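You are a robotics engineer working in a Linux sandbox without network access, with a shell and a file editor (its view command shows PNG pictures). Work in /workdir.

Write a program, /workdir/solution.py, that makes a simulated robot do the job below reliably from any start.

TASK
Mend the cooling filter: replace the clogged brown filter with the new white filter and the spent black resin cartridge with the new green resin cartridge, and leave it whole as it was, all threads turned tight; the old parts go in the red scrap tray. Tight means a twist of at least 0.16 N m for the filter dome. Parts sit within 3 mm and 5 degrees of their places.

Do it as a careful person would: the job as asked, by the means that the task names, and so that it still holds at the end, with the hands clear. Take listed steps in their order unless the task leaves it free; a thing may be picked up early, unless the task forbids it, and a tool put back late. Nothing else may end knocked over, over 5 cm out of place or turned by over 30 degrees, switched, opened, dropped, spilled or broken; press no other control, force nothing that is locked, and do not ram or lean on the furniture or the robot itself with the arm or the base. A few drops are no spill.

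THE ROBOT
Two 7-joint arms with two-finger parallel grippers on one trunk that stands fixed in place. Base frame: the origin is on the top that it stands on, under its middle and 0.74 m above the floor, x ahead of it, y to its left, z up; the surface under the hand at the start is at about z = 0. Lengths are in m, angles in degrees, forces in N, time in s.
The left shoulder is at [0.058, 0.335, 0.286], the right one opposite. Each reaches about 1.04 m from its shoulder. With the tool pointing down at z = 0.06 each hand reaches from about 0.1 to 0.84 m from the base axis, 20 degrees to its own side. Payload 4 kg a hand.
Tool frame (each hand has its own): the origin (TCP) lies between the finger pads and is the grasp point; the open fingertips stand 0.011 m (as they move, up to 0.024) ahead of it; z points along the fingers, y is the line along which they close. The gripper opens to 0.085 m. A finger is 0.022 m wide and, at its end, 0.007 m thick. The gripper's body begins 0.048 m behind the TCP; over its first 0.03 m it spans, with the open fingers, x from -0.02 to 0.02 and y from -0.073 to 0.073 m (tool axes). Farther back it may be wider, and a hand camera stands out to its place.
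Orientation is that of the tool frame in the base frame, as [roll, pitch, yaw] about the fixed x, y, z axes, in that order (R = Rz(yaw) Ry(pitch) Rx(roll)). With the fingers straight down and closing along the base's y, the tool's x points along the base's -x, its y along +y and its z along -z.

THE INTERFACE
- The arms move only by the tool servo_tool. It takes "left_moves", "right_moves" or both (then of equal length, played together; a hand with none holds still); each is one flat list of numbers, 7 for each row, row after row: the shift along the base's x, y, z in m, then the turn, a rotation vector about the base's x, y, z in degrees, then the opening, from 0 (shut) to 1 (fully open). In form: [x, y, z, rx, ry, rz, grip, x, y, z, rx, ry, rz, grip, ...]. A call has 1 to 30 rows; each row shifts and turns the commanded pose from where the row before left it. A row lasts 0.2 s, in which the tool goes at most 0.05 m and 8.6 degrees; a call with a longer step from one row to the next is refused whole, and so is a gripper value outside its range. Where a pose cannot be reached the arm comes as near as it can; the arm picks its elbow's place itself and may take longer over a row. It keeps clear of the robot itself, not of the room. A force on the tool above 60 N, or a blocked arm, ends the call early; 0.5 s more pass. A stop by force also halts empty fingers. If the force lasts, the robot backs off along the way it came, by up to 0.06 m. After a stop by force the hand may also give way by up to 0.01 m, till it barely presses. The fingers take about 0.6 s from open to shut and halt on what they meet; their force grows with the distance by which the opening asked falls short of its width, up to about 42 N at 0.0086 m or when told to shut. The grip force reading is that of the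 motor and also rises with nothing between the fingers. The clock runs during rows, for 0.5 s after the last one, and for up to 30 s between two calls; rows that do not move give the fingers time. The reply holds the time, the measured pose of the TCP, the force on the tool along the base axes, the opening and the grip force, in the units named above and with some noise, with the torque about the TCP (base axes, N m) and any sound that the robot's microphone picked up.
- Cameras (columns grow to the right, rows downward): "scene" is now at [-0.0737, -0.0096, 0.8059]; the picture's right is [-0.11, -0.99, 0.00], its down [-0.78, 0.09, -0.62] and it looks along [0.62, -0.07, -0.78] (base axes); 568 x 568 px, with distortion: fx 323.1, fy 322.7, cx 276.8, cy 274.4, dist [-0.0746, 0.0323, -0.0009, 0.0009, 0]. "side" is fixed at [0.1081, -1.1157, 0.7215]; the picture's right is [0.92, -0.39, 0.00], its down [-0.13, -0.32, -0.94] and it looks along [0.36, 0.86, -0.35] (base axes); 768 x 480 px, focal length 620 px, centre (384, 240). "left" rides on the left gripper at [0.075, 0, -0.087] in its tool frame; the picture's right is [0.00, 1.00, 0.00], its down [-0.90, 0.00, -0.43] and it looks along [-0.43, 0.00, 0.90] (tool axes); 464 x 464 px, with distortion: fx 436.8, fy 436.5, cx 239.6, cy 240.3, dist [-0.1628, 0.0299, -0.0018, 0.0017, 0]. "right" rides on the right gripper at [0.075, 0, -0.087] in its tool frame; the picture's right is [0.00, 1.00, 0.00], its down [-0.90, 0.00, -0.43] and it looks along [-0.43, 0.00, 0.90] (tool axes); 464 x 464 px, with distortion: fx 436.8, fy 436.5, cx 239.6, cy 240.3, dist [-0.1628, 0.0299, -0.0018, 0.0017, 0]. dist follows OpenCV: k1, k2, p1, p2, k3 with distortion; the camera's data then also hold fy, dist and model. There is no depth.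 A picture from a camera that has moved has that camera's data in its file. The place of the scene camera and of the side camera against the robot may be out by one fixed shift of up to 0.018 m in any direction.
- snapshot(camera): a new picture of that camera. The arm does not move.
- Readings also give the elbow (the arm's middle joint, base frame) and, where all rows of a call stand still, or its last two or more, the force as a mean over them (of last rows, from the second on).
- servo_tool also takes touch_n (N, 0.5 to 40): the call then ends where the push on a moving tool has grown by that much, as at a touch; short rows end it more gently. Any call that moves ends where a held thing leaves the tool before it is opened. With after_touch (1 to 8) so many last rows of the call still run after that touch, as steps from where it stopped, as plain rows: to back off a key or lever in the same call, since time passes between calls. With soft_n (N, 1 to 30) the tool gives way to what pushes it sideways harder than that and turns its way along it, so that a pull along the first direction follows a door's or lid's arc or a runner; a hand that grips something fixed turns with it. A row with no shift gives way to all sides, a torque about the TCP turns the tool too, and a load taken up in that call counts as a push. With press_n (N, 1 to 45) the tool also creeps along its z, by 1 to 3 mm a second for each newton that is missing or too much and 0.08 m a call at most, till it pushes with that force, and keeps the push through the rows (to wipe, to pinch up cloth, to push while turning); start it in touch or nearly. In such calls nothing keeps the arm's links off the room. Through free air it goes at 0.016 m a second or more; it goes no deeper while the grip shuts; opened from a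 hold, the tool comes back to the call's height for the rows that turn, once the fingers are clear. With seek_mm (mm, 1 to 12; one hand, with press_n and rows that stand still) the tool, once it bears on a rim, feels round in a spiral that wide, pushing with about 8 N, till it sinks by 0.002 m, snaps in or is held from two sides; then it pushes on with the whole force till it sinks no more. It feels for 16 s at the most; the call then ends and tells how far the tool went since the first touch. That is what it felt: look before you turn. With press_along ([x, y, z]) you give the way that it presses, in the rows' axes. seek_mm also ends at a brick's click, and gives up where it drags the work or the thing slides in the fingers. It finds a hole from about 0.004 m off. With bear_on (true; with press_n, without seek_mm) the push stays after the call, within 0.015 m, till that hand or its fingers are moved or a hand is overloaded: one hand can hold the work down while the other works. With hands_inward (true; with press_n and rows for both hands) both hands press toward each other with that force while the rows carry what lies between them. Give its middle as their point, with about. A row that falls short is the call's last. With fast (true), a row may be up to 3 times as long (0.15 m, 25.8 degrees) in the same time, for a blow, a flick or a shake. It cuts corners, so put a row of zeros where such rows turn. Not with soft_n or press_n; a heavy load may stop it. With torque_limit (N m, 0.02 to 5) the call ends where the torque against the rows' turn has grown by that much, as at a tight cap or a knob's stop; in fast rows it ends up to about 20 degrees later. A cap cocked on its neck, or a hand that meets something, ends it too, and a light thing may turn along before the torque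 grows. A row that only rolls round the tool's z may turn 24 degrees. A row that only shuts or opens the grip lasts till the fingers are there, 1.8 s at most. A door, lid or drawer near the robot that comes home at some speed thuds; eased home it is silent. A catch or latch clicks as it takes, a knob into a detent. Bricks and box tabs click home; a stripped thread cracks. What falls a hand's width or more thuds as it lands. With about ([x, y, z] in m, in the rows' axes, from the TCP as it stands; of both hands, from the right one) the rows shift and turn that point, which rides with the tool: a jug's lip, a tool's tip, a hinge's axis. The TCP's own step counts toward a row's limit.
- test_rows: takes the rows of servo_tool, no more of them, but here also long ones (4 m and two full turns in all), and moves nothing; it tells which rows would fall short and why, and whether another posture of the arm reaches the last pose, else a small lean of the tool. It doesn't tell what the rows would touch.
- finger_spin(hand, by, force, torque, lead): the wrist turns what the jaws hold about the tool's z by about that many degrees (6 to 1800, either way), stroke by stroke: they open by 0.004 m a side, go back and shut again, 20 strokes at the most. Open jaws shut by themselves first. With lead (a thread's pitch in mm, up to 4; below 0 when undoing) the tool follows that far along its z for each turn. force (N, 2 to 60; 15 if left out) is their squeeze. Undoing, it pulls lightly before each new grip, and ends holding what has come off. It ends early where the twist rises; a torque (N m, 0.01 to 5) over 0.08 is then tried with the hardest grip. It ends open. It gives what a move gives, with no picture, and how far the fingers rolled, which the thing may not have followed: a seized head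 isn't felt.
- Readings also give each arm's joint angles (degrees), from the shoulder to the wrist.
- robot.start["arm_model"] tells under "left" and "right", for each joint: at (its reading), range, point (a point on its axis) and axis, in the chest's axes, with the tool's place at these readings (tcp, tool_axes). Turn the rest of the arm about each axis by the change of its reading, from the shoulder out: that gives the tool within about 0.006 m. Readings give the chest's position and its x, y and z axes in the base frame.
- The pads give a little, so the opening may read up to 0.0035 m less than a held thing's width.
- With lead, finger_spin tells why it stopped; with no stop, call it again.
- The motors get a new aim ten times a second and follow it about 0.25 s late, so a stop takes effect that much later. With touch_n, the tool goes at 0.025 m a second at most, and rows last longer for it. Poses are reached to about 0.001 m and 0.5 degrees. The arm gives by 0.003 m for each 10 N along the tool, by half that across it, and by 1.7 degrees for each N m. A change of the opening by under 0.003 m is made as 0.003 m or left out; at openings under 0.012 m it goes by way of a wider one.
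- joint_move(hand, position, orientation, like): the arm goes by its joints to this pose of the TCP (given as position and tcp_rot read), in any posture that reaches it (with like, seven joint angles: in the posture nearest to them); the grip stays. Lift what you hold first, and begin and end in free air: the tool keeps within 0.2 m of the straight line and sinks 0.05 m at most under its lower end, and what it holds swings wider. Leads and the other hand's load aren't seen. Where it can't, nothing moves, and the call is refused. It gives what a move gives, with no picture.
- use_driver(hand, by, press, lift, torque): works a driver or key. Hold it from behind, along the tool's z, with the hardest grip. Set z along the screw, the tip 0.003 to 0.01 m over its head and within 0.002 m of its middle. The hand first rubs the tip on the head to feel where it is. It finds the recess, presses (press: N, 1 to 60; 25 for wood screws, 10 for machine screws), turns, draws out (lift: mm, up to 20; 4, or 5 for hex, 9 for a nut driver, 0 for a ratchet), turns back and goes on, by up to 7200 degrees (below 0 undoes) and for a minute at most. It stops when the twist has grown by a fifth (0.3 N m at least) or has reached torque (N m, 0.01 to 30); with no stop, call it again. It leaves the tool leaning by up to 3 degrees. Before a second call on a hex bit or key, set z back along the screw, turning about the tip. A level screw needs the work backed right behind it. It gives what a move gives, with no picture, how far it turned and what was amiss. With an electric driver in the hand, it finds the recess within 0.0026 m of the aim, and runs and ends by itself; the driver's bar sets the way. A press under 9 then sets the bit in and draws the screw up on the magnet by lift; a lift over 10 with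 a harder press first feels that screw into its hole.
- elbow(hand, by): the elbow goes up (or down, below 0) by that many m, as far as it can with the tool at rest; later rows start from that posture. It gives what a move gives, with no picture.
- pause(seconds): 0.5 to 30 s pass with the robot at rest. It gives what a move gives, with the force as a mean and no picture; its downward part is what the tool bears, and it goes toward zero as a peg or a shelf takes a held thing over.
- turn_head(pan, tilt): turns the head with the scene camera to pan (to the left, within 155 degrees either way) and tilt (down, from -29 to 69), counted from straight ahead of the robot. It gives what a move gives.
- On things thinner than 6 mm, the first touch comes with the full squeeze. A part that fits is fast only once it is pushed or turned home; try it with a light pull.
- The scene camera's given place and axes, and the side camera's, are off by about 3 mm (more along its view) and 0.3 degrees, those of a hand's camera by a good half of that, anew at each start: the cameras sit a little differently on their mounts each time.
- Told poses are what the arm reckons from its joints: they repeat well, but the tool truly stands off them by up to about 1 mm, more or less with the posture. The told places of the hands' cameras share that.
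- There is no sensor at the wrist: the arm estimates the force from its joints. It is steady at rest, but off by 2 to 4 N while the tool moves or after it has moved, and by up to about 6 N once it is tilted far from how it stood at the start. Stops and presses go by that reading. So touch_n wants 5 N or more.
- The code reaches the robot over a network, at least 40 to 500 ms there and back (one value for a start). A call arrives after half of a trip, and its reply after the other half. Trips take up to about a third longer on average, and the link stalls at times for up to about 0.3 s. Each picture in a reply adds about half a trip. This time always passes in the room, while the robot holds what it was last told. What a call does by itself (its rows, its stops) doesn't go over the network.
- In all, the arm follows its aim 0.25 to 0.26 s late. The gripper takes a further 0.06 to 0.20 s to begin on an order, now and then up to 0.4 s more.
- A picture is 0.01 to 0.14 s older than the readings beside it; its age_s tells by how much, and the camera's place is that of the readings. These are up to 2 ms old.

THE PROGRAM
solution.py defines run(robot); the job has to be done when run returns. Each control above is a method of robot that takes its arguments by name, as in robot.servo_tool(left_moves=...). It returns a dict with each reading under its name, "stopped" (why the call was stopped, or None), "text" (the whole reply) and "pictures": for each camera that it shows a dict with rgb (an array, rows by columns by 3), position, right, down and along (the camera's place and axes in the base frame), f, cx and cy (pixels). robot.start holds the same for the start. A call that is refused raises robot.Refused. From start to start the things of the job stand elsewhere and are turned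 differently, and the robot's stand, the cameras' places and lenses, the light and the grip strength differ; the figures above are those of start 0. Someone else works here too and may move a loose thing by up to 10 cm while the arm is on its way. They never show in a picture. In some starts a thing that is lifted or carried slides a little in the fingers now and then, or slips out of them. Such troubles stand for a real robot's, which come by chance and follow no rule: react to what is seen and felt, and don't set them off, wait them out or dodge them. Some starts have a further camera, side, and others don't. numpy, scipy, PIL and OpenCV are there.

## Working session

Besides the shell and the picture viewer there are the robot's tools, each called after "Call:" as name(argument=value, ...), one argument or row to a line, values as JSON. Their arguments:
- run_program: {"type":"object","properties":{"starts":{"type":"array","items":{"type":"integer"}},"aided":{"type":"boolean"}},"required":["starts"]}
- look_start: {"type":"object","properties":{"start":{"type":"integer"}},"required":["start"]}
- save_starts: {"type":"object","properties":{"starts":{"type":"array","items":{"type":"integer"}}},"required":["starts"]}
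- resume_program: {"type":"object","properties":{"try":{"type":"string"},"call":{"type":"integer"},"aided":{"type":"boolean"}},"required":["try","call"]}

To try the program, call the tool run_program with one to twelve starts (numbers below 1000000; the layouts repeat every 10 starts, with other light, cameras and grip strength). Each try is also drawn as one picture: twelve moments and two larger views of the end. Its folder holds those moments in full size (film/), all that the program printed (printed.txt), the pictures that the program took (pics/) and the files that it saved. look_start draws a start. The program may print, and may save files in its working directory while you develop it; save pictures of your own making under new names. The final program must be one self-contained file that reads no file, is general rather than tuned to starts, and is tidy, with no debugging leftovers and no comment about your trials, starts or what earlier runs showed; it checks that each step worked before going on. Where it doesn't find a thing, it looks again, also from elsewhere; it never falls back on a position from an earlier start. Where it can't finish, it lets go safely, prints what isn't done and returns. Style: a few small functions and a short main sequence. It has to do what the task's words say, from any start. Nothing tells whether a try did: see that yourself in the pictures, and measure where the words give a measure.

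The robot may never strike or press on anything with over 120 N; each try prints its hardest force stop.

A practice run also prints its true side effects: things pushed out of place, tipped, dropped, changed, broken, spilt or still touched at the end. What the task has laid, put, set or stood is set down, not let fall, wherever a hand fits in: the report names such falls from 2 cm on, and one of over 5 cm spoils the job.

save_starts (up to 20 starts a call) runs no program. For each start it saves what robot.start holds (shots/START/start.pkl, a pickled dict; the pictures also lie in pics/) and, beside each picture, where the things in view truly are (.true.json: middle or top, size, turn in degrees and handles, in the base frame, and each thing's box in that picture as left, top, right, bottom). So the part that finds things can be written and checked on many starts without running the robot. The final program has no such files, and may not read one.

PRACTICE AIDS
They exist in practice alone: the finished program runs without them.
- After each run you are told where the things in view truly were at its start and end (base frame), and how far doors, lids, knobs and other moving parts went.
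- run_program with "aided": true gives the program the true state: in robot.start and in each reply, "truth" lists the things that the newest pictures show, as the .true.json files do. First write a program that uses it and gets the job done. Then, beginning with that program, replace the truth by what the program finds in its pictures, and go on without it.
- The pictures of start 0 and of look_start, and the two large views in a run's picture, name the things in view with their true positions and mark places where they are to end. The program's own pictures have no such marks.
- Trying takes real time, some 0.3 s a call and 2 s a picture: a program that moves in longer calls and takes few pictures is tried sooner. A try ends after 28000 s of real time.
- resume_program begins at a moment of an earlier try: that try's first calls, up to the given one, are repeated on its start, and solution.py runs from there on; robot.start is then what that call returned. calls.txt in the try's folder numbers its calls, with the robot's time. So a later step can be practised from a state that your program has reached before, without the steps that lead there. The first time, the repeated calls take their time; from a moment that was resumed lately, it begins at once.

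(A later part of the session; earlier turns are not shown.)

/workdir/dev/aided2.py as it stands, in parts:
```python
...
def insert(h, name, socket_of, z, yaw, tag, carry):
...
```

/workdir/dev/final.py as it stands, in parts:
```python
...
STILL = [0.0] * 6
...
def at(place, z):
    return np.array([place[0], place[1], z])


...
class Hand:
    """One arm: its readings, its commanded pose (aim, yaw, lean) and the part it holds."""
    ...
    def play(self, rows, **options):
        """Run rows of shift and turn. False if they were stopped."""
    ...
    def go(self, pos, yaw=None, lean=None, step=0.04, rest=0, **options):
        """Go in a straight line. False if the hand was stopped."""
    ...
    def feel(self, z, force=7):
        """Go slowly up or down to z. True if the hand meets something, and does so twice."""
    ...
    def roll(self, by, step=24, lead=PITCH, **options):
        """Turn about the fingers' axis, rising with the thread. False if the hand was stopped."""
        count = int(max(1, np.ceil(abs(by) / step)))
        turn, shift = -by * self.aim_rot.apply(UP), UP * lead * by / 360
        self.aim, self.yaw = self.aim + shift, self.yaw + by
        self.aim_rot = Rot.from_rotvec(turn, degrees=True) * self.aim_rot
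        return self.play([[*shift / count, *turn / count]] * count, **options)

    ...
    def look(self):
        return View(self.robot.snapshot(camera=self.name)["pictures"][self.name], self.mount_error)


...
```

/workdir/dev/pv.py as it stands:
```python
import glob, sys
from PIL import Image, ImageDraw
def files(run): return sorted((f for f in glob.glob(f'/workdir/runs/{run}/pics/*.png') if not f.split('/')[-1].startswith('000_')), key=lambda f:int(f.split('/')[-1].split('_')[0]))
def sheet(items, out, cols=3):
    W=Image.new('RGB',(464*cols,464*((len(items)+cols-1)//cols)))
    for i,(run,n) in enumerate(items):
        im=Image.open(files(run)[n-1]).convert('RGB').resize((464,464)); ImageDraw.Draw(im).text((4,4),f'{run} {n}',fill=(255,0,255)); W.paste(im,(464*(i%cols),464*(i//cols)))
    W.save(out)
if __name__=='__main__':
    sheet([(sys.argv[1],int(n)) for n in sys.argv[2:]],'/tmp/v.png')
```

```bash
cd /workdir/runs && grep -E 'unwind|pinch|bare_spot\(L' 025_start26/trace.txt 025_start5/trace.txt 025_start8/trace.txt | sed -E 's/\(\[.*\], -?[0-9.]+, \[/[/; s/ +/ /g' | cut -c1-170; grep -n joint_move 025_start26/calls.txt; sed -n '/INJECT drop green/,/< take(R green/p' 025_start13/trace.txt | grep -vE 'find\(.*None' | sed -E 's/, \[-?[0-9]+, -?[0-9]+, .*//; s/ +/ /g' | cut -c1-150 | head -30
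```

```text
025_start26/trace.txt: 293.0 !! bare_spot(L) Dropped('the dome slipped out of the fingers')
025_start26/trace.txt: 333.4 = pinch(L dome 0) True [ 0.3182 -0.0175 0.0231] 107.8 0.0504 [73, 44, 30, 110, -36, 36, 51])
025_start26/trace.txt: 340.3 = bare_spot(L (0.37, 0.25)) [0.3379 0.37 0.113 0. ] [0.3692 0.3696 0.3403] 0.0 0.0504 [83, -12, 79, 102, 12, 81, 174])
025_start26/trace.txt: 343.7 = unwind(L) None [0.3692 0.3687 0.3799] -0.1 0.0504 [106, -38, 63, 95, 34, 102, 139])
025_start26/trace.txt: 372.4 = unwind(L) None [0.338 0.3698 0.3797] 90.4 0.0624 [-2, -5, 6, 98, 1, 87, 97])
025_start26/trace.txt: 380.4 = unwind(L) None [0.3382 0.3711 0.3798] 0.3 0.0624 [101, -38, 57, 99, 32, 102, 138])
025_start26/trace.txt: 400.5 = unwind(L) None [0.3371 0.3839 0.3803] -0.1 0.0396 [99, -39, 57, 98, 33, 103, 139])
025_start26/trace.txt: 402.7 = bare_spot(L) [0.3378 0.1891 0.113 0. ] [0.3699 0.1198 0.3395] 0.0 0.0396 [153, -25, 95, 93, 25, 85, 120])
025_start26/trace.txt: 403.9 = unwind(L) None [0.3702 0.12 0.3797] -0.1 0.0396 [154, -24, 94, 86, 23, 92, 122])
025_start26/trace.txt: 430.9 = unwind(L) None [0.3379 0.1891 0.3792] -0.2 0.0624 [38, -1, 11, 94, 0, 87, 153])
025_start26/trace.txt: 447.2 = unwind(L) None [0.42 0.3795 0.3804] -0.3 0.0583 [-59, 42, -107, 84, 42, 105, 141])
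025_start5/trace.txt: 290.4 !! bare_spot(L) Dropped('the dome slipped out of the fingers')
025_start5/trace.txt: 343.1 = pinch(L dome 0) True [0.3302 0.1585 0.0223] 320.9 0.0499 [49, 35, 22, 131, -40, 20, -133])
025_start5/trace.txt: 356.2 = bare_spot(L (0.37, 0.25)) [0.333 0.3704 0.113 0. ] [0.3691 0.3687 0.3406] 0.0 0.0499 [96, -27, 73, 102, 25, 87, 154])
025_start5/trace.txt: 358.1 = unwind(L) None [0.3691 0.3689 0.3805] 0.2 0.0499 [96, -26, 71, 95, 24, 94, 155])
025_start5/trace.txt: 385.6 = unwind(L) None [0.334 0.37 0.3804] 89.7 0.0621 [-5, -5, 3, 98, 0, 87, 98])
025_start5/trace.txt: 392.5 = unwind(L) None [0.3325 0.3707 0.3794] 0.3 0.0621 [83, -24, 61, 99, 21, 93, 157])
025_start5/trace.txt: 407.2 = unwind(L) None [0.3323 0.3834 0.38 ] -0.1 0.0621 [84, -27, 61, 99, 24, 95, 156])
025_start5/trace.txt: 411.3 = unwind(L) None [0.3323 0.3838 0.3796] -0.1 0.0621 [84, -28, 61, 99, 24, 95, 156])
025_start5/trace.txt: 436.9 = unwind(L) None [0.3397 0.3187 0.3801] 0.0 0.039 [28, -6, 23, 98, 2, 87, 175])
025_start5/trace.txt: 438.9 = bare_spot(L) [0.3433 0.0377 0.113 0. ] [0.3689 0.1195 0.3399] 0.0 0.039 [40, 9, 8, 91, -1, 80, 147])
025_start5/trace.txt: 854.5 = pinch(L dome 0) True [ 0.3558 -0.1954 0.0215] 73.5 0.0506 [44, 62, -35, 69, 36, 60, 24])
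025_start5/trace.txt: 861.8 = bare_spot(L (0.37, 0.25)) [0.3313 0.3698 0.113 0. ] [0.3687 0.3705 0.3399] 0.0 0.0506 [-78, 23, -97, 98, 23, 85, 158])
025_start8/trace.txt: 315.4 = bare_spot(L) [0.336 0.1799 0.113 0. ] [0.3691 0.1193 0.3404] 0.0 0.0396 [53, 9, 22, 91, -3, 81, 150])
025_start8/trace.txt: 486.4 = pinch(R white cartridge 0) True [ 0.3146 -0.2819 0.0241] -320.3 0.0368 [-146, -36, -141, 141, -67, 24, -76])
025_start8/trace.txt: 736.5 = pinch(R dome 0) False [ 0.3664 -0.0524 0.1014] -82.7 0.0624 [16, 36, -37, 109, 29, 46, 28])
025_start8/trace.txt: 762.8 = pinch(R dome 180) False [ 0.3736 -0.0784 0.0705] -262.9 0.0612 [34, 33, -6, 113, 5, 34, -126])
025_start8/trace.txt: 971.6 = unwind(L) None [0.2953 0.0502 0.3808] 0.1 0.062 [40, 7, -12, 85, 2, 88, 128])
025_start8/trace.txt: 976.5 = unwind(L) None [0.2957 0.3106 0.3797] 0.1 0.062 [19, -11, 12, 103, 2, 88, 172])
025_start8/trace.txt:1017.5 = pinch(L dome 0) True [ 0.3371 -0.0547 0.0213] 275.4 0.0504 [79, 49, 39, 102, -42, 45, -113])
025_start8/trace.txt:1030.6 = bare_spot(L (0.37, 0.25)) [0.3369 0.3697 0.113 0. ] [0.3702 0.3713 0.3392] 0.0 0.0501 [83, -11, 80, 102, 11, 80, 175])
025_start8/trace.txt:1034.3 = unwind(L) None [0.3702 0.3703 0.3801] -0.3 0.0501 [106, -38, 64, 94, 34, 102, 141])
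025_start8/trace.txt:1063.9 = unwind(L) None [0.3367 0.3705 0.3806] 90.0 0.062 [-2, -5, 5, 97, 1, 88, 98])
025_start8/trace.txt:1072.3 = unwind(L) None [0.3365 0.3702 0.3799] -0.4 0.062 [100, -38, 57, 99, 32, 102, 138])
025_start8/trace.txt:1092.8 = unwind(L) None [0.336 0.3868 0.38 ] 0.2 0.0396 [98, -39, 57, 99, 33, 103, 140])
202:202 343.7 s joint_move
212:212 372.4 s joint_move
216:216 380.4 s joint_move
229:229 400.5 s joint_move
250:250 430.9 s joint_move
254:254 447.2 s joint_move
 654.7 !! INJECT drop green cartridge [ 0.4958 -0.0766 0.2493]
 657.9 !! socket_spot(empty socket R) Dropped('the green cartridge slipped out of the fingers')
 657.9 > take(R green cartridge)
 670.1 = find(green cartridge) [ 0.532 -0.0666 0.085 -45. ] q 0.61 pic 78
 674.9 > stand_up(R green cartridge)
 677.6 = find(green cartridge) [ 0.5541 -0.137 0.0225 -88.8598] q 0.93 pic 81
 679.8 = find(green cartridge) [ 0.5539 -0.1375 0.0224 91.786 ] q 1.0 pic 82
 703.1 = feel(R 0.015) True [ 0.5551 -0.1694 0.0252] -268.1 0.0473 ([-1.6, -1.8, 0.6], 0.01
 709.9 = pinch(R green cartridge 0) True [ 0.5553 -0.1697 0.0278] -268.1 0.0372 ([-0.3, -2.0, -1.0], -0.08
 713.0 > set_down(R (0.37, 0.25) -90 85)
 734.9 !! bare_spot(R (0.37, 0.25)) Stuck('there is no room on the table for the green cartridge')
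 752.8 = feel(R 0.015) True [ 0.3712 -0.4412 0.0868] -89.8 0.0372 ([-0.5, 2.1, -0.8], -0.27
 755.9 < set_down(R (0.37, 0.25) -90 85) None [ 0.3708 -0.4409 0.2494] -89.9 0.058 ([-0.2, 0.1, -0.9], -0.29
 755.9 < stand_up(R green cartridge) None [ 0.3708 -0.4409 0.2494] -89.9 0.058 ([-0.2, 0.1, -0.9], -0.29
 755.9 = grasp(R green cartridge) False [ 0.3708 -0.4409 0.2494] -89.9 0.058 ([-0.2, 0.1, -0.9], -0.29
 773.4 > stand_up(R green cartridge)
 775.5 = find(green cartridge) [ 0.4417 -0.4594 0.0154 0.2601] q 0.99 pic 95
 777.7 = find(green cartridge) [ 0.4417 -0.4592 0.0155 0.2952] q 0.98 pic 96
 793.4 = feel(R 0.015) True [ 0.4113 -0.4591 0.0216] 0.1 0.0468 ([-1.5, -2.7, 2.0], -0.02
 796.0 = pinch(R green cartridge 0) True [ 0.4112 -0.46 0.0243] 0.1 0.0364 ([-1.8, -2.4, 1.0], -0.19
 799.1 > set_down(R (0.37, 0.25) -90 85)
 804.8 = bare_spot(R (0.37, 0.25)) [ 0.4131 -0.1203 0.085 0. ] [ 0.3691 -0.1196 0.3399] 0.0 0.0364 ([-1.0, -1.4, -0.7], 0.03
 819.4 = feel(R 0.015) True [ 0.4131 -0.1199 0.1192] -90.3 0.0364 ([-1.3, 0.7, 1.2], -0.41
 822.4 < set_down(R (0.37, 0.25) -90 85) None [ 0.413 -0.1202 0.25 ] -90.4 0.058 ([-2.4, 1.3, -2.2], -0.76
 822.4 < stand_up(R green cartridge) None [ 0.413 -0.1202 0.25 ] -90.4 0.058 ([-2.4, 1.3, -2.2], -0.76
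 822.4 = grasp(R green cartridge) False [ 0.413 -0.1202 0.25 ] -90.4 0.058 ([-2.4, 1.3, -2.2], -0.76
 839.9 > stand_up(R green cartridge)
 842.1 = find(green cartridge) [ 0.4288 -0.1869 0.0168 76.3338] q 1.0 pic 106
 844.4 = find(green cartridge) [ 0.4294 -0.1863 0.015 76.1904] q 0.99 pic 107
 868.1 = feel(R 0.015) True [ 0.4217 -0.2175 0.0213] -283.6 0.0473 ([-1.7, -1.5, 2.2], -0.09
```

```bash
cd /workdir && python3 - <<'EOF'
import sys; sys.path.insert(0,'dev')
from pv import *
sheet([('025_start13',n) for n in (78,82,83,84,95,98)],'/tmp/v.png')
EOF
grep -E '^ *(69[0-9]|70[0-9]|71[0-9])\.' runs/025_start13/trace.txt | cut -c1-200; grep -E ' (70[0-9]|71[0-9]|72[0-9])\.[0-9] s' runs/025_start13/calls.txt
```

```text
 703.1       = feel(R 0.015) True [ 0.5551 -0.1694  0.0252] -268.1 0.0473 ([-1.6, -1.8, 0.6], 0.01, [8, 49, -17, 90, 19, 43, -121])
 709.9       = pinch(R green cartridge 0) True [ 0.5553 -0.1697  0.0278] -268.1 0.0372 ([-0.3, -2.0, -1.0], -0.08, [8, 49, -17, 90, 19, 44, -121])
 713.0       > set_down(R (0.37, 0.25) -90 85)
396 701.8 s servo_tool
397 703.1 s servo_tool
398 704.2 s servo_tool
399 709.9 s servo_tool
400 713.0 s servo_tool
401 719.7 s servo_tool
402 721.8 s servo_tool
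403 722.0 s snapshot
404 723.8 s servo_tool
405 724.0 s snapshot
406 725.9 s servo_tool
407 726.0 s snapshot
408 728.1 s servo_tool
409 728.3 s snapshot
```

View /tmp/v.png

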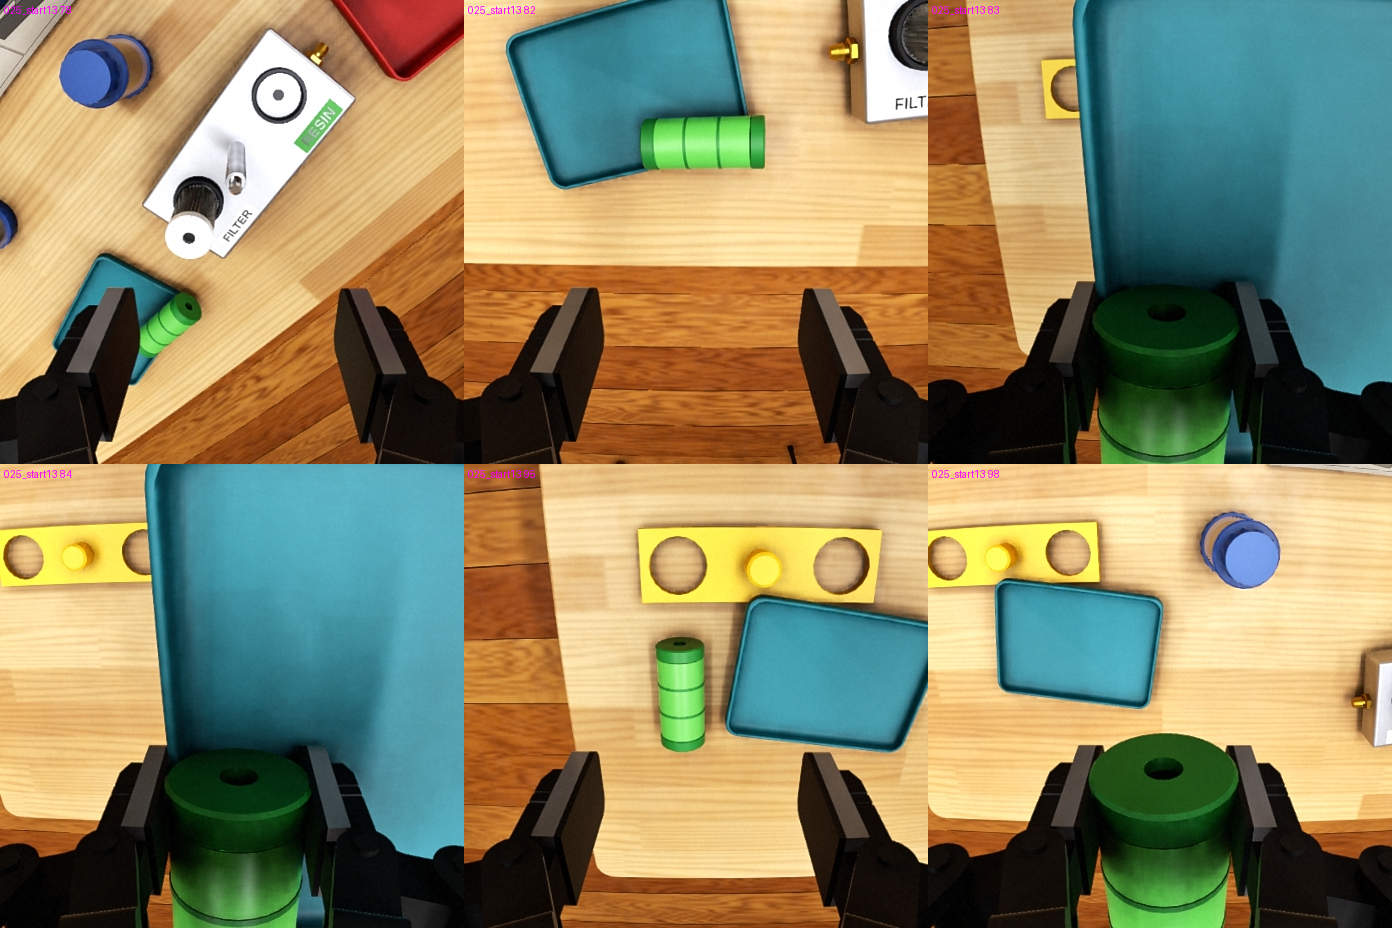

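```bash
cd /workdir/dev && grep -E ' (82[89]|83[0-9]|84[0-9])\.[0-9] s' ../runs/025_start8/calls.txt | tr '\n' ';'; cat final.py > ../solution.py; cat >> ../solution.py <<'EOF'
def run(robot):
    h = Hand(robot, "right"); h.grip = 0
    _r = Hand.read
    def rd(s, r):
        _r(s, r); print(np.round(s.pos, 4), round(s.yaw, 1), r["right_ft_force"], r["right_wrist_torque"], r["stopped"], [l for l in r["text"].split("\n") if l.startswith("heard")], [(t["name"][:12], t["centre"], t.get("tilt"), t["yaw"]) for t in r.get("truth", []) if "centre" in t and ("block" in t["name"] or "dome" in t["name"] and t["centre"][2] > 0.08)])
    Hand.read = rd
    h.play([STILL]); h.look()
    print("pull", h.feel(0.18, force=9))
    h.go(at(h.aim, 0.1648), rest=1)
    for _ in range(5): h.roll(20, step=10, torque_limit=0.6)
EOF
```

```text
475 829.0 s servo_tool;476 829.1 s snapshot;477 830.4 s servo_tool;478 831.5 s servo_tool;479 832.6 s servo_tool;480 834.4 s servo_tool;481 835.4 s servo_tool;482 836.5 s servo_tool;483 840.9 s servo_tool;484 842.5 s servo_tool;485 846.6 s servo_tool;486 848.7 s servo_tool;
```

Call:
resume_program(
  try="025_start8",
  call=480,
  aided=true,
)

```text
start 8: the program ran to its end; ended at 845 s after 10 calls; force stops 0; side effects: cf dome1 is still touched; picture: runs/026_start8/film.png
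truly, at the start (base frame, m): cooling filter block middle [0.453, -0.095, 0.074], turned 99.0 degrees; new white filter middle [0.539, -0.374, 0.047], turned 95.0 degrees; new green resin cartridge middle [0.532, -0.303, 0.047], turned 95.0 degrees; filter dome middle [0.455, -0.155, 0.095], turned 99.0 degrees; filter dome middle [0.436, -0.037, 0.095], turned 99.0 degrees; yellow locking bar middle [0.445, -0.096, 0.148], turned 99.0 degrees; clogged brown filter middle [0.455, -0.155, 0.081], turned 99.0 degrees; spent black resin cartridge middle [0.436, -0.037, 0.081], turned 99.0 degrees; red scrap tray top [0.536, 0.214, 0.004], turned 91.0 degrees; spares tray middle [0.536, -0.338, 0.007], turned 95.0 degrees; red scrap tray middle [0.536, 0.214, 0.018], turned 91.0 degrees; cooling filter leaflet middle [0.174, -0.021, 0.133], turned 92.0 degrees
truly, at the end (base frame, m): cooling filter block middle [0.472, -0.088, 0.074], turned 124.0 degrees; new white filter middle [0.499, -0.142, 0.081], turned -109.0 degrees; new green resin cartridge middle [0.432, -0.042, 0.081], turned 128.0 degrees; filter dome middle [0.338, -0.07, 0.027], turned 5.0 degrees; filter dome middle [0.432, -0.043, 0.104], turned -96.0 degrees; yellow locking bar middle [0.336, -0.411, 0.017], turned 90.0 degrees; clogged brown filter middle [0.533, 0.259, 0.047], turned 92.0 degrees; spent black resin cartridge middle [0.537, 0.169, 0.047], turned 91.0 degrees; red scrap tray top [0.536, 0.214, 0.004], turned 91.0 degrees; cooling filter leaflet middle [0.172, -0.021, 0.133], turned 92.0 degrees; red scrap tray middle [0.536, 0.214, 0.018], turned 91.0 degrees; spares tray middle [0.536, -0.338, 0.007], turned 95.0 degrees; light panel housing middle [0.325, -0.12, -0.163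], turned 90.0 degrees; reflector plate middle [0.305, 0.124, -0.183], turned 180.0 degrees
[ 0.438 -0.037  0.165] 0.0 [1.6, -2.1, 1.7] [0.48, 0.2, -0.01] None [] [('cooling filt', [0.454, -0.095, 0.074], 0, 99.0), ('filter dome', [0.436, -0.037, 0.104], 0, -117.0)]
[ 0.4372 -0.0372  0.1654] 0.0 [0.8, -0.9, 0.4] [0.27, 0.45, 0.09] stopped in row 3 (right hand): the force on the tool changed by as much as was asked; the commanded pose now lies on the row's line, as far along as the tool got [] [('cooling filt', [0.453, -0.095, 0.074], 0, 100.0), ('filter dome', [0.435, -0.037, 0.104], 0, -117.0)]
[ 0.4371 -0.0371  0.1653] 0.1 [1.8, 0.4, 0.5] [-0.12, 0.39, 0.0] stopped in row 4 (right hand): the force on the tool changed by as much as was asked; the commanded pose now lies on the row's line, as far along as the tool got [] [('cooling filt', [0.453, -0.095, 0.074], 0, 100.0), ('filter dome', [0.435, -0.037, 0.104], 0, -117.0)]
pull True
[ 0.4371 -0.0371  0.1653] 0.0 [0.7, -1.6, 1.0] [-0.34, 0.46, 0.02] None [] [('cooling filt', [0.453, -0.095, 0.074], 0, 100.0), ('filter dome', [0.435, -0.037, 0.104], 0, -117.0)]
[ 0.4384 -0.0369  0.1652] 20.0 [1.1, -2.2, 0.4] [0.17, 0.23, 0.0] stopped in row 2 (right hand): the torque grew by the amount asked; the commanded pose is now the measured one [] [('cooling filt', [0.454, -0.095, 0.074], 0, 101.0), ('filter dome', [0.435, -0.038, 0.104], 0, -120.0)]
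[ 0.4391 -0.0395  0.1652] 27.0 [3.0, -5.7, 3.1] [0.3, 0.4, -0.04] stopped in row 2 (right hand): the torque grew by the amount asked; the commanded pose is now the measured one [] [('cooling filt', [0.464, -0.094, 0.074], 0, 110.0), ('filter dome', [0.436, -0.041, 0.104], 0, -112.0)]
[ 0.4376 -0.036   0.165 ] 36.1 [3.2, 2.0, 1.2] [0.16, 0.41, -0.57] None [] [('cooling filt', [0.473, -0.085, 0.074], 0, 121.0), ('filter dome', [0.435, -0.038, 0.104], 0, -93.0)]
[ 0.4373 -0.0372  0.1653] 56.1 [2.2, 0.6, 1.8] [-0.02, 0.18, -0.03] stopped in row 2 (right hand): the torque grew by the amount asked; the commanded pose is now the measured one [] [('cooling filt', [0.472, -0.087, 0.074], 0, 123.0), ('filter dome', [0.433, -0.041, 0.104], 0, -98.0)]
[ 0.4358 -0.0377  0.1651] 60.0 [-0.2, -2.4, 2.2] [0.14, 0.27, -0.03] stopped in row 2 (right hand): the torque grew by the amount asked; the commanded pose is now the measured one [] [('cooling filt', [0.472, -0.088, 0.074], 0, 124.0), ('filter dome', [0.432, -0.043, 0.104], 0, -96.0)]
```

```bash
cd /workdir/dev && wc -l final.py && sed -n 1,480p final.py
```

```text
934 final.py
"""Mend the cooling filter: bar off, domes off, cartridges changed, domes on tight, bar on.

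The hand cameras find the parts; touch, twist and sound tell when a part is home.
Lengths are in metres and angles in degrees. A pose is the x, y, z of the middle of a
thing's top, and the yaw of a hand that takes it; a long thing lies across that yaw.
"""
from contextlib import contextmanager, suppress
from functools import partial

import cv2
import numpy as np
from scipy.optimize import least_squares
from scipy.spatial.transform import Rotation as Rot

UP = np.array([0.0, 0.0, 1.0])
STILL = [0.0] * 6
WIDE = 0.085
TRIES = 4
LOOK_HEIGHT = 0.34
LOOKOUTS = [(0, 0), (-0.08, 0), (-0.04, -0.13), (-0.04, 0.13), (0.06, 0)]
MID_WRIST = 150       # the left hand's yaw in the middle of its wrist's range

# The make of the filter: heights above the table, spacing and thread.
TRAY_FLOOR, TRAY_RIM, BLOCK_TOP = 0.004, 0.035, 0.038
DOME_TIGHT, DOME_LOOSE, BAR_HOME = 0.151, 0.160, 0.165
SOCKET_OFFSET, PITCH, THREAD = 0.06, 0.003, 1080
STROKE = 230


class Stuck(Exception):
    """A step can't be finished."""


class Dropped(Exception):
    """The held part has left the fingers."""


# ---------------------------------------------------------------- geometry

def heading(yaw):
    angle = np.radians(yaw)
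    return np.stack([np.cos(angle), np.sin(angle), 0 * angle], -1)


def at(place, z):
    return np.array([place[0], place[1], z])


def apart(a, b):
    return np.hypot(a[0] - b[0], a[1] - b[1])


def wrap(angle, period=360):
    return (angle + period / 2) % period - period / 2


def attitude(yaw, lean=0.0):
    """The tool's turn: fingers down, camera toward the robot at yaw 0."""
    return Rot.from_euler("ZY", [yaw, lean + 180], degrees=True)


def placed(points, pose):
    return points @ np.array([heading(pose[3]), heading(pose[3] + 90), UP]) + pose[:3]


def circle(radius, z=0.0, y=0.0, count=60):
    """Rows of point and tangent round a disc, or round a hole if the radius is negative."""
    out = heading(np.arange(count) * 360 / count)
    return np.hstack([out * abs(radius) + [0, y, z], np.cross(UP, out) * np.sign(radius)])


def silhouette(eye, rings, hiding=()):
    """The arcs of stacked rings (radius, height) that no other ring covers."""
    arcs = []
    for radius, z in rings:
        arc = circle(radius, z)
        for other, level in (*rings, *hiding):
            crossing = eye + (arc[:, :3] - eye) * (level - eye[2]) / (z - eye[2])
            arc = arc[np.hypot(crossing[:, 0], crossing[:, 1]) > other - 1e-5]
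        arcs.append(arc)
    return np.vstack(arcs)


# ---------------------------------------------------------------- pictures

class View:
    """A picture and its camera, corrected by the error of the camera's mount."""

    def __init__(self, picture, error):
        axes = np.column_stack([picture[key] for key in ("right", "down", "along")])
        self.picture = picture
        self.eye = np.asarray(picture["position"]) + axes @ error[:3]
        self.axes = axes @ Rot.from_rotvec(error[3:]).as_matrix()
        self.rgb = np.asarray(picture["rgb"], np.float32)

    def project(self, points):
        lens = self.picture
        ray = (points - self.eye) @ self.axes
        x, y = np.moveaxis(np.clip(ray[..., :2] / np.maximum(ray[..., 2:], 1e-3), -1, 1), -1, 0)
        k1, k2, p1, p2, k3 = lens.get("dist", np.zeros(5))
        r = x * x + y * y
        scale = 1 + r * (k1 + r * (k2 + r * k3))
        u = x * scale + 2 * p1 * x * y + p2 * (r + 2 * x * x)
        v = y * scale + 2 * p2 * x * y + p1 * (r + 2 * y * y)
        return np.stack([lens["f"] * u + lens["cx"], lens.get("fy", lens["f"]) * v + lens["cy"]], -1)

    def shows(self, points):
        """Whether they all lie in the part of the picture that the fingers leave free."""
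        pixels = self.project(points) / self.rgb.shape[1::-1]
        return np.all((pixels > 0) & (pixels < [1, 0.65]))

    def colour(self, name, blur=0.7):
        """How much each pixel has of that colour; above 0 it counts as that colour."""
        rgb = cv2.GaussianBlur(self.rgb, None, blur)
        r, g, b = np.moveaxis(rgb, -1, 0)
        most, least, scale = rgb.max(2), rgb.min(2), 400 / (r + g + b + 60)
        yellow = scale * (np.minimum(r, g) - b)
        tests = {"any": [rgb], "dark": [-g], "lit blue": [np.maximum(b - r, 0)], "yellow": [yellow - 75],
                 "blue": [scale * (b - np.maximum(r, g)) - 35], "red": [scale * (r - g - abs(g - b)) - 55],
                 "green": [g - 1.25 * np.maximum(r, b)], "brown": [100 - r, r - 1.7 * b, g - 0.4 * r],
                 "white": [least - 90, least - 0.8 * most], "black": [110 - most, least - 0.6 * most + 3],
                 "table": [yellow - 12, 75 - yellow, 125 - scale * (r - b), g - 50]}
        return np.minimum.reduce(tests[name])

    def plan(self, image, z):
        """The image redrawn from straight above on the level z, a cell to the millimetre."""
        middle = self.eye + self.axes[:, 2] * (z - self.eye[2]) / self.axes[2, 2]
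        steps = np.arange(-0.3, 0.3, 0.001)
        grid = np.stack(np.meshgrid(middle[0] + steps, middle[1] + steps, [z], indexing="ij"), -1)[:, :, 0]
        return grid, sample(image, self.project(grid))

    def tinted(self, middle, name):
        """Whether a round top has that colour, both half way out and close to its rim."""
        rings = middle + np.stack([circle(radius)[:, :3] for radius in (0.011, 0.0168)])
        r, g, b = np.median(sample(self.rgb, self.project(rings)), 1).T
        shades = {"blue": b > 1.3 * np.maximum(r, g), "green": g > 1.25 * np.maximum(r, b), "brown": r > b + 30,
                  "white": g > 148, "black": g <= 148}
        return all(np.select(list(shades.values()), list(shades), "") == name)


def sample(image, pixels):
    return cv2.remap(image, pixels.astype(np.float32), None, cv2.INTER_LINEAR, borderValue=[np.nan] * 3)


def peaks(score, least):
    return (score == cv2.dilate(score, np.ones((21, 21)))) & (score > least)


def rounds(view, z, near, radii, clearness):
    """The middles of concentric round edges on the level z, the nearest first."""
    grid, rgb = view.plan(np.log(view.rgb + 25), z)
    gx, gy = np.nan_to_num(np.gradient(cv2.GaussianBlur(rgb, None, 0.8), axis=(0, 1)))
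    turn = ((gx + 1j * gy) ** 2).sum(2) / ((gx ** 2 + gy ** 2).sum(2) + 0.002)
    steps = np.arange(-26, 27) / 1000
    spot = steps[:, None] + 1j * steps
    rings = [np.exp(-0.5 * ((abs(spot) - radius) / 0.0007) ** 2) for radius in radii]
    kernel = np.mean([ring / ring.sum() for ring in rings], 0) * np.exp(2j * np.angle(spot))
    score = cv2.filter2D(turn.real, -1, kernel.real) + cv2.filter2D(turn.imag, -1, kernel.imag)
    return sorted(grid[peaks(score, clearness)], key=partial(apart, near))


def patches(view, colour, z, covers, least=0.6):
    """The poses on the level z at which a flat shape covers a colour, the best first."""
    grid, values = view.plan(view.colour(colour, 1), z)
    grid, mask = grid[::2, ::2], np.float32(values > 0)[::2, ::2]
    steps, yaws, scores = np.arange(-72, 73) * 0.002, np.arange(-90, 90, 2), []
    spots = np.stack(np.meshgrid(steps, steps, [0], indexing="ij"), -1)[:, :, 0]
    for yaw in yaws:
        x, y = abs(spots @ heading(yaw)), abs(spots @ heading(yaw + 90))
        inside = covers(x, y, 0)
        border = (covers(x, y, 0.01) > 0) & (inside == 0)
        scores.append(cv2.filter2D(mask, -1, inside / inside.sum() - border / border.sum(), borderType=cv2.BORDER_CONSTANT))
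    score, poses = np.max(scores, 0), np.dstack([grid, yaws[np.argmax(scores, 0)]])
    found = peaks(score, least)
    return list(poses[found][np.argsort(-score[found])])


def edges(view, image, curve, pose, reach):
    """Where edges cross a curve's normals: pixels, normals and strengths, nan off the picture."""
    pixels = view.project(placed(curve[:, :3], pose))
    along = view.project(placed(curve[:, :3] + 1e-4 * curve[:, 3:], pose)) - pixels
    along /= np.linalg.norm(along, axis=1, keepdims=True) + 1e-9
    normal = along[:, ::-1] * [-1, 1]
    steps = np.arange(-reach - 1, reach + 1.1, 0.5)
    lines = pixels[:, None] + steps[:, None] * normal[:, None]
    profile = np.mean([sample(image, lines + side * along[:, None]) for side in (-1, 0, 1)], 0)
    drop = profile[:, :-4] - profile[:, 4:]
    drop = np.nan_to_num(np.linalg.norm(drop, axis=2) if drop.ndim == 3 else drop)
    crests = (drop[:, 1:-1] >= drop[:, :-2]) & (drop[:, 1:-1] > drop[:, 2:])
    merit = crests * np.sqrt(np.maximum(drop[:, 1:-1], 0)) * np.exp(-0.5 * (steps[3:-3] / reach) ** 2)
    best = merit.argmax(1) + 1
    a, b, c = (drop[np.arange(len(best)), best + k] for k in (-1, 0, 1))
    offset = steps[best + 2] + 0.25 * np.clip((a - c) / np.minimum(a - 2 * b + c, -1e-6), -1, 1)
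    shown = ((pixels > 0) & (pixels < image.shape[1::-1])).all(1)
    return pixels + offset[:, None] * normal, normal, np.where(shown, b * (merit.max(1) > 0), np.nan)


def fit(views, shape, guess, slack, capture=0.004):
    """The pose at which a shape's outline lies on edges in all views, and the share that does."""
    images = [view.colour(shape.colour) for view in views]
    pose, slack = np.array(guess, float), np.array(slack, float)
    free = np.flatnonzero(slack)
    widest = max(4, capture * views[-1].picture["f"] / np.linalg.norm(views[-1].eye - pose[:3]))
    for reach in (*np.geomspace(widest, 2.5, 5), 2.5):
        curves = [shape.outline(placed(view.eye - pose[:3], np.r_[0, 0, 0, -pose[3]])) for view in views]
        seen = [edges(*each, pose, reach) for each in zip(views, images, curves)]
        found, normal, strength = map(np.concatenate, zip(*seen))

        def misses(trial):
            pixels = [view.project(placed(curve[:, :3], trial)) for view, curve in zip(views, curves)]
            return ((np.vstack(pixels) - found) * normal).sum(1)

        for _ in range(4):
            error = misses(pose)
            slope = np.column_stack([misses(pose + 1e-3 * step) - error for step in np.diag(slack)[free]]) / 1e-3
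            weight = 0.2 * (strength > 12) / (1 + (4 * error / reach) ** 2) ** 2
            pull = slope.T @ (weight * error) + (pose - guess)[free] / slack[free]
            pose[free] -= slack[free] * np.linalg.solve(slope.T * weight @ slope + np.eye(len(free)), pull)
    hits = np.split((strength > 12) & (abs(misses(pose)) < 1.5), np.cumsum([len(c) for c in curves])[:-1])
    return pose, min(hit.sum() / max(np.isfinite(each[2]).sum(), 20) for hit, each in zip(hits, seen))


# ---------------------------------------------------------------- things

class Thing:
    """Something to look for, with the pose at which it was last seen."""
    levels = ()       # other heights at which its top may be
    yaw_slack = 0     # 0 for round things
    match = 0.5       # the share of its outline that has to show

    def __init__(self, name, pose, tint=None):
        self.name, self.pose, self.tint = name, np.array(pose, float), tint

    @property
    def view_yaw(self):
        return self.pose[3]

    def guesses(self, view, z):
        middles = rounds(view, z, self.pose, self.radii, self.clearness)
        return [np.r_[middle, self.pose[3]] for middle in middles if view.tinted(middle, self.tint)]

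    def fitted(self, view, guess):
        return fit([view], self, guess, [0.005, 0.005, 0, self.yaw_slack])

    def find(self, view):
        """Its pose in this view, or None. Only close to its old place may it be at another height."""
        guesses = [guess for z in (self.pose[2], *self.levels) for guess in self.guesses(view, z)]
        close = [guess for guess in guesses if apart(guess, self.pose) < 0.05]
        for guess in close + [guess for guess in guesses if abs(guess[2] - self.pose[2]) < 0.001]:
            pose, match = self.fitted(view, guess)
            if match > self.match:
                return pose
        return None


class Cap(Thing):
    """The top of a screwed-down dome."""
    colour, radii, clearness, match = "lit blue", [0.0185], 0.45, 0.3

    def outline(self, eye):
        return circle(0.0185)


class Block(Thing):
    """The filter block, known by its two caps."""
    colour = Cap.colour
    yaw_slack = 5

    def outline(self, eye):
        return np.vstack([circle(0.0185, y=side * SOCKET_OFFSET) for side in (-1, 1)])

    def guesses(self, view, z):
        caps = [m for m in rounds(view, z, self.pose, Cap.radii, Cap.clearness) if view.tinted(m, "blue")]
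        pairs = [np.r_[(a + b) / 2, np.degrees(np.arctan2(a[0] - b[0], b[1] - a[1]))] for a in caps for b in caps
                 if b[1] > a[1] and abs(apart(a, b) - 2 * SOCKET_OFFSET) < 0.008]
        return sorted(pairs, key=lambda pair: self.fitted(view, pair)[1])[-1:]

    def socket(self, side, z):
        """The pose above the left (1) or right (-1) socket, for a hand of that side."""
        return np.r_[at(placed(np.array([0, side * SOCKET_OFFSET, 0]), self.pose), z), self.pose[3] + side * 45]


class Socket(Thing):
    """An empty threaded neck."""
    colour = "dark"

    def outline(self, eye):
        return np.vstack([silhouette(eye, [(0.0228, 0.011), (0.0228, 0)]), circle(0.005, count=20)])

    def guesses(self, view, z):
        middles = rounds(view, z + 0.006, self.pose, [0.0235, 0.0187, 0.005], 0.7)
        return [np.r_[at(middle, z), self.pose[3]] for middle in middles]


class ScrapTray(Thing):
    def covers(self, x, y, margin):
        return (x < 0.085 + margin) & (y < 0.1 + margin)

    def find(self, view):
        return next(iter(patches(view, "red", TRAY_RIM, self.covers)), None)


class Part(Thing):
    """A thing to handle. Each kind gives its height, its width in the fingers, their opening
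    on the way there, the TCP's rise over its top, and the TCP's height for carrying it."""
    span = 0          # how far it stretches to each side beyond a round part
    drums = ()        # a round part from the side: radius, and from where to where below its top
    lanes = (0.12, 0.30, -0.04, 0.44)     # how far to the hand's side it is best put down

    def loosen(self, hand):
        """Pull it gently until it comes up."""
        start = hand.pos
        for _ in range(8):
            hand.go(hand.aim + 0.004 * UP, step=0.002, rest=2)
            if hand.pos[2] > start[2] + 0.007:
                return
        hand.go(start, step=0.005)
        raise Stuck(f"the {self.name} does not come off")


class Cartridge(Part):
    colour, radii, clearness, match = "any", [0.0186, 0.005], 0.5, 0.5
    height, width, opening, rise, carry = 0.085, 0.037, 0.058, -0.005, 0.25
    levels = (height + TRAY_FLOOR, height + BLOCK_TOP, height + BLOCK_TOP + 0.011)
    drums, girth, inset, patch, side_match = [(0.0183, 0, 0.085)], 0.037, 0.012, (0, 0.055), 0.65

    def outline(self, eye):
        return np.vstack([circle(0.0186, -0.001), circle(0.005, -0.001, count=20)])


class Dome(Part):
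    colour, radii, clearness = "blue", Cap.radii, Cap.clearness
    height, width, opening, rise, carry = 0.113, 0.040, 0.062, 0.005, 0.28
    levels = (height, DOME_LOOSE, DOME_TIGHT)
    drums = [(0.0198, 0, 0.021), (0.0255, 0.021, 0.027), (0.0285, 0.097, 0.113)]
    girth, inset, patch, side_match = 0.051, 0.042, (0.045, 0.018), 0.38

    def outline(self, eye):
        head = [(0.0188, -0.001), (0.0252, -0.021), (0.0252, -0.027)]
        collar = [(0.0283, -0.098), (0.0278, -0.111)]
        return np.vstack([silhouette(eye, head), silhouette(eye, collar, [*head, (0.026, -0.06)])])

    def loosen(self, hand):
        """Unscrew it, as far as it is on its thread, until a light pull lifts it."""
        for _ in range(9):
            top = self.pose[2]
            on_thread = DOME_TIGHT - 0.005 < top < DOME_LOOSE
            if not on_thread and not hand.feel(top + self.rise + 0.015, force=9):
                return
            hand.regrip(at(self.pose, top + self.rise), -STROKE / 2)
            hand.roll(STROKE)
            self.pose[2] = min(top + PITCH * STROKE / 360, DOME_LOOSE)
        raise Stuck(f"the {self.name} does not come off")


class Bar(Part):
    colour, yaw_slack, match = "yellow", 10, 0.3
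    height, width, opening, rise, carry, span = 0.034, 0.024, 0.043, 0.001, 0.24, 0.06
    levels, lanes = (height, BAR_HOME, BAR_HOME + 0.02), (0.40, 0.12)

    def outline(self, eye):
        sides = [[-s * 0.027, s * y, 0, 0, -s, 0] for s in (-1, 1) for y in np.linspace(-0.084, 0.084, 40)]
        ends = [[x, s * 0.088, 0, -s, 0, 0] for s in (-1, 1) for x in np.linspace(-0.022, 0.022, 12)]
        curve = np.vstack([sides, ends, *(circle(-0.0215, y=s * SOCKET_OFFSET) for s in (-1, 1))])
        facing = ((eye - curve[:, :3]) * np.cross(curve[:, 3:], UP)).sum(1)
        curve[:, 2] = np.where(facing > 0, -0.034, -0.024)
        return curve[(facing < -0.03) | (np.arange(len(curve)) < len(sides + ends))]

    def covers(self, x, y, margin):
        return (x < 0.028 + margin) & (y < 0.088 + margin) & (np.hypot(x, y - SOCKET_OFFSET) > 0.0215 - margin)

    def guesses(self, view, z):
        return [pose + [0, 0, 0.024, 0] for pose in patches(view, "yellow", z - 0.024, self.covers)]


class Fallen(Thing):
    """A round part that lies on its side. Its pose is its middle, and the yaw from its top to its foot.
    The part gives its girth, the grip's inset from its top, and the middle and reach of its colour."""
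    view_yaw = 0

    def __init__(self, part):
        super().__init__(part.name, part.pose, part.tint)
        self.part, self.colour, self.match = part, part.colour, part.side_match

    def outline(self, eye):
        half, rows = self.part.height / 2, []
        for radius, start, end in np.array(self.part.drums) - [0, half, half]:
            angles = np.arctan2(eye[2], eye[1]) + np.arccos(radius / np.hypot(*eye[1:])) * np.linspace(-1, 1, 16)
            rim = radius * np.column_stack([np.cos(angles), np.sin(angles)])
            for x in np.arange(start + 0.002, end, 0.0015):
                rows += [[x, *rim[0], -1, 0, 0], [x, *rim[-1], 1, 0, 0]]
            for x in {start, end} & {-half, half}:
                turn = np.sign(x) / radius
                rows += [[x, *np.array([y, z]) * (-1 if eye[0] / x > 1 else 1), 0, z * turn, -y * turn] for y, z in rim[2:-2]]
        return np.array(rows)

    def covers(self, x, y, margin):
        middle, reach = self.part.patch
        return np.maximum(reach + margin - abs(x - middle), 0) * (y < 0.48 * self.part.girth + margin)

    def find(self, view):
        ends = np.outer([-0.5, 0.5], [self.part.height, 0, 0])
        guesses = [guess + [0, 0, 0, turn] for guess in patches(view, self.tint, 0.6 * self.part.girth, self.covers, 0.45)
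                   for turn in (0, 180) if view.shows(placed(ends, guess))]
        fits = [fit([view], self, guess, [0.005, 0.005, 0.01, 5], 0.006) for guess in guesses]
        pose, match = max(fits, key=lambda found: found[1], default=(None, 0))
        return pose if match > self.match else None


# ---------------------------------------------------------------- arms

class Hand:
    """One arm: its readings, its commanded pose (aim, yaw, lean) and the part it holds."""

    def __init__(self, robot, name):
        self.robot, self.name, self.side = robot, name, 1 if name == "left" else -1
        self.grip, self.load, self.mount_error = WIDE, None, np.zeros(6)
        self.read(robot.start)
        self.anchor()
        self.posture = self.joints[:6]

    def read(self, reply):
        self.pos = np.array(reply[f"{self.name}_position"], float)
        self.rot = Rot.from_euler("xyz", reply[f"{self.name}_tcp_rot"], degrees=True)
        self.opening = reply[f"{self.name}_opening"]
        self.joints = list(reply[f"{self.name}_joint angles"])
        self.text = reply.get("text", "")

    def anchor(self):
        """Take the measured pose for the commanded one. The wrist joint tells the yaw's whole turns."""
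        axes = self.rot.as_matrix()
        rough = self.side * (MID_WRIST - self.joints[6])
        lean = np.degrees(np.arctan2(axes[2, 0], -axes[2, 2]))
        self.aim, self.aim_rot = self.pos.copy(), self.rot
        self.yaw = rough + wrap(np.degrees(np.arctan2(-axes[0, 1], axes[1, 1])) - rough)
        self.lean = lean if abs(lean) > 20 else 0.0

    def play(self, rows, **options):
        """Run rows of shift and turn. False if they were stopped."""
        for first in range(0, len(rows), 30):
            moves = [float(v) for row in rows[first:first + 30] for v in (*row, self.grip / WIDE)]
            reply = self.robot.servo_tool(**{f"{self.name}_moves": moves}, **options)
            self.read(reply)
            if self.load and (self.opening < self.load.width / 2 or "left the tool" in self.text):
                part, self.load = self.load, None
                part.pose[:3] = at(self.pos, part.height)
                self.anchor()
                raise Dropped(f"the {part.name} slipped out of the fingers")
            if reply["stopped"]:
                self.anchor()
                return False
        return True

    def go(self, pos, yaw=None, lean=None, step=0.04, rest=0, **options):
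        """Go in a straight line. False if the hand was stopped."""
        old = np.array([self.yaw, self.lean])
        new = np.array([self.yaw if yaw is None else yaw, self.lean if lean is None else lean])
        askew = (self.aim_rot * attitude(*old).inv()).as_rotvec(degrees=True)
        shift = np.array(pos, float) - self.aim
        turn = np.linalg.norm(new - old) + np.linalg.norm(askew)
        count = int(np.ceil(max(1, np.linalg.norm(shift) / step, turn / 7.5)))
        rows = []
        for share in np.arange(1, count + 1) / count:
            rot = Rot.from_rotvec((1 - share) * askew, degrees=True) * attitude(*(old + share * (new - old)))
            rows.append([*shift / count, *(rot * self.aim_rot.inv()).as_rotvec(degrees=True)])
            self.aim_rot = rot
        self.aim, (self.yaw, self.lean) = self.aim + shift, new
        return self.play(rows + [STILL] * rest, **options)

    def move(self, pos, yaw=None, lean=None, rest=1):
        """Go there, and check that the hand arrived."""
        yaw, lean = self.yaw if yaw is None else yaw, self.lean if lean is None else lean
        for _ in range(3):
            self.go(pos, yaw, lean, rest=rest)
            if np.linalg.norm(self.pos - pos) < 0.0035 and (self.rot * attitude(yaw, lean).inv()).magnitude() < 0.03:
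                return
            self.anchor()
        raise Stuck(f"the {self.name} hand can't get to {np.round(pos, 2)}")

    def settle(self, pos, yaw=None):
```

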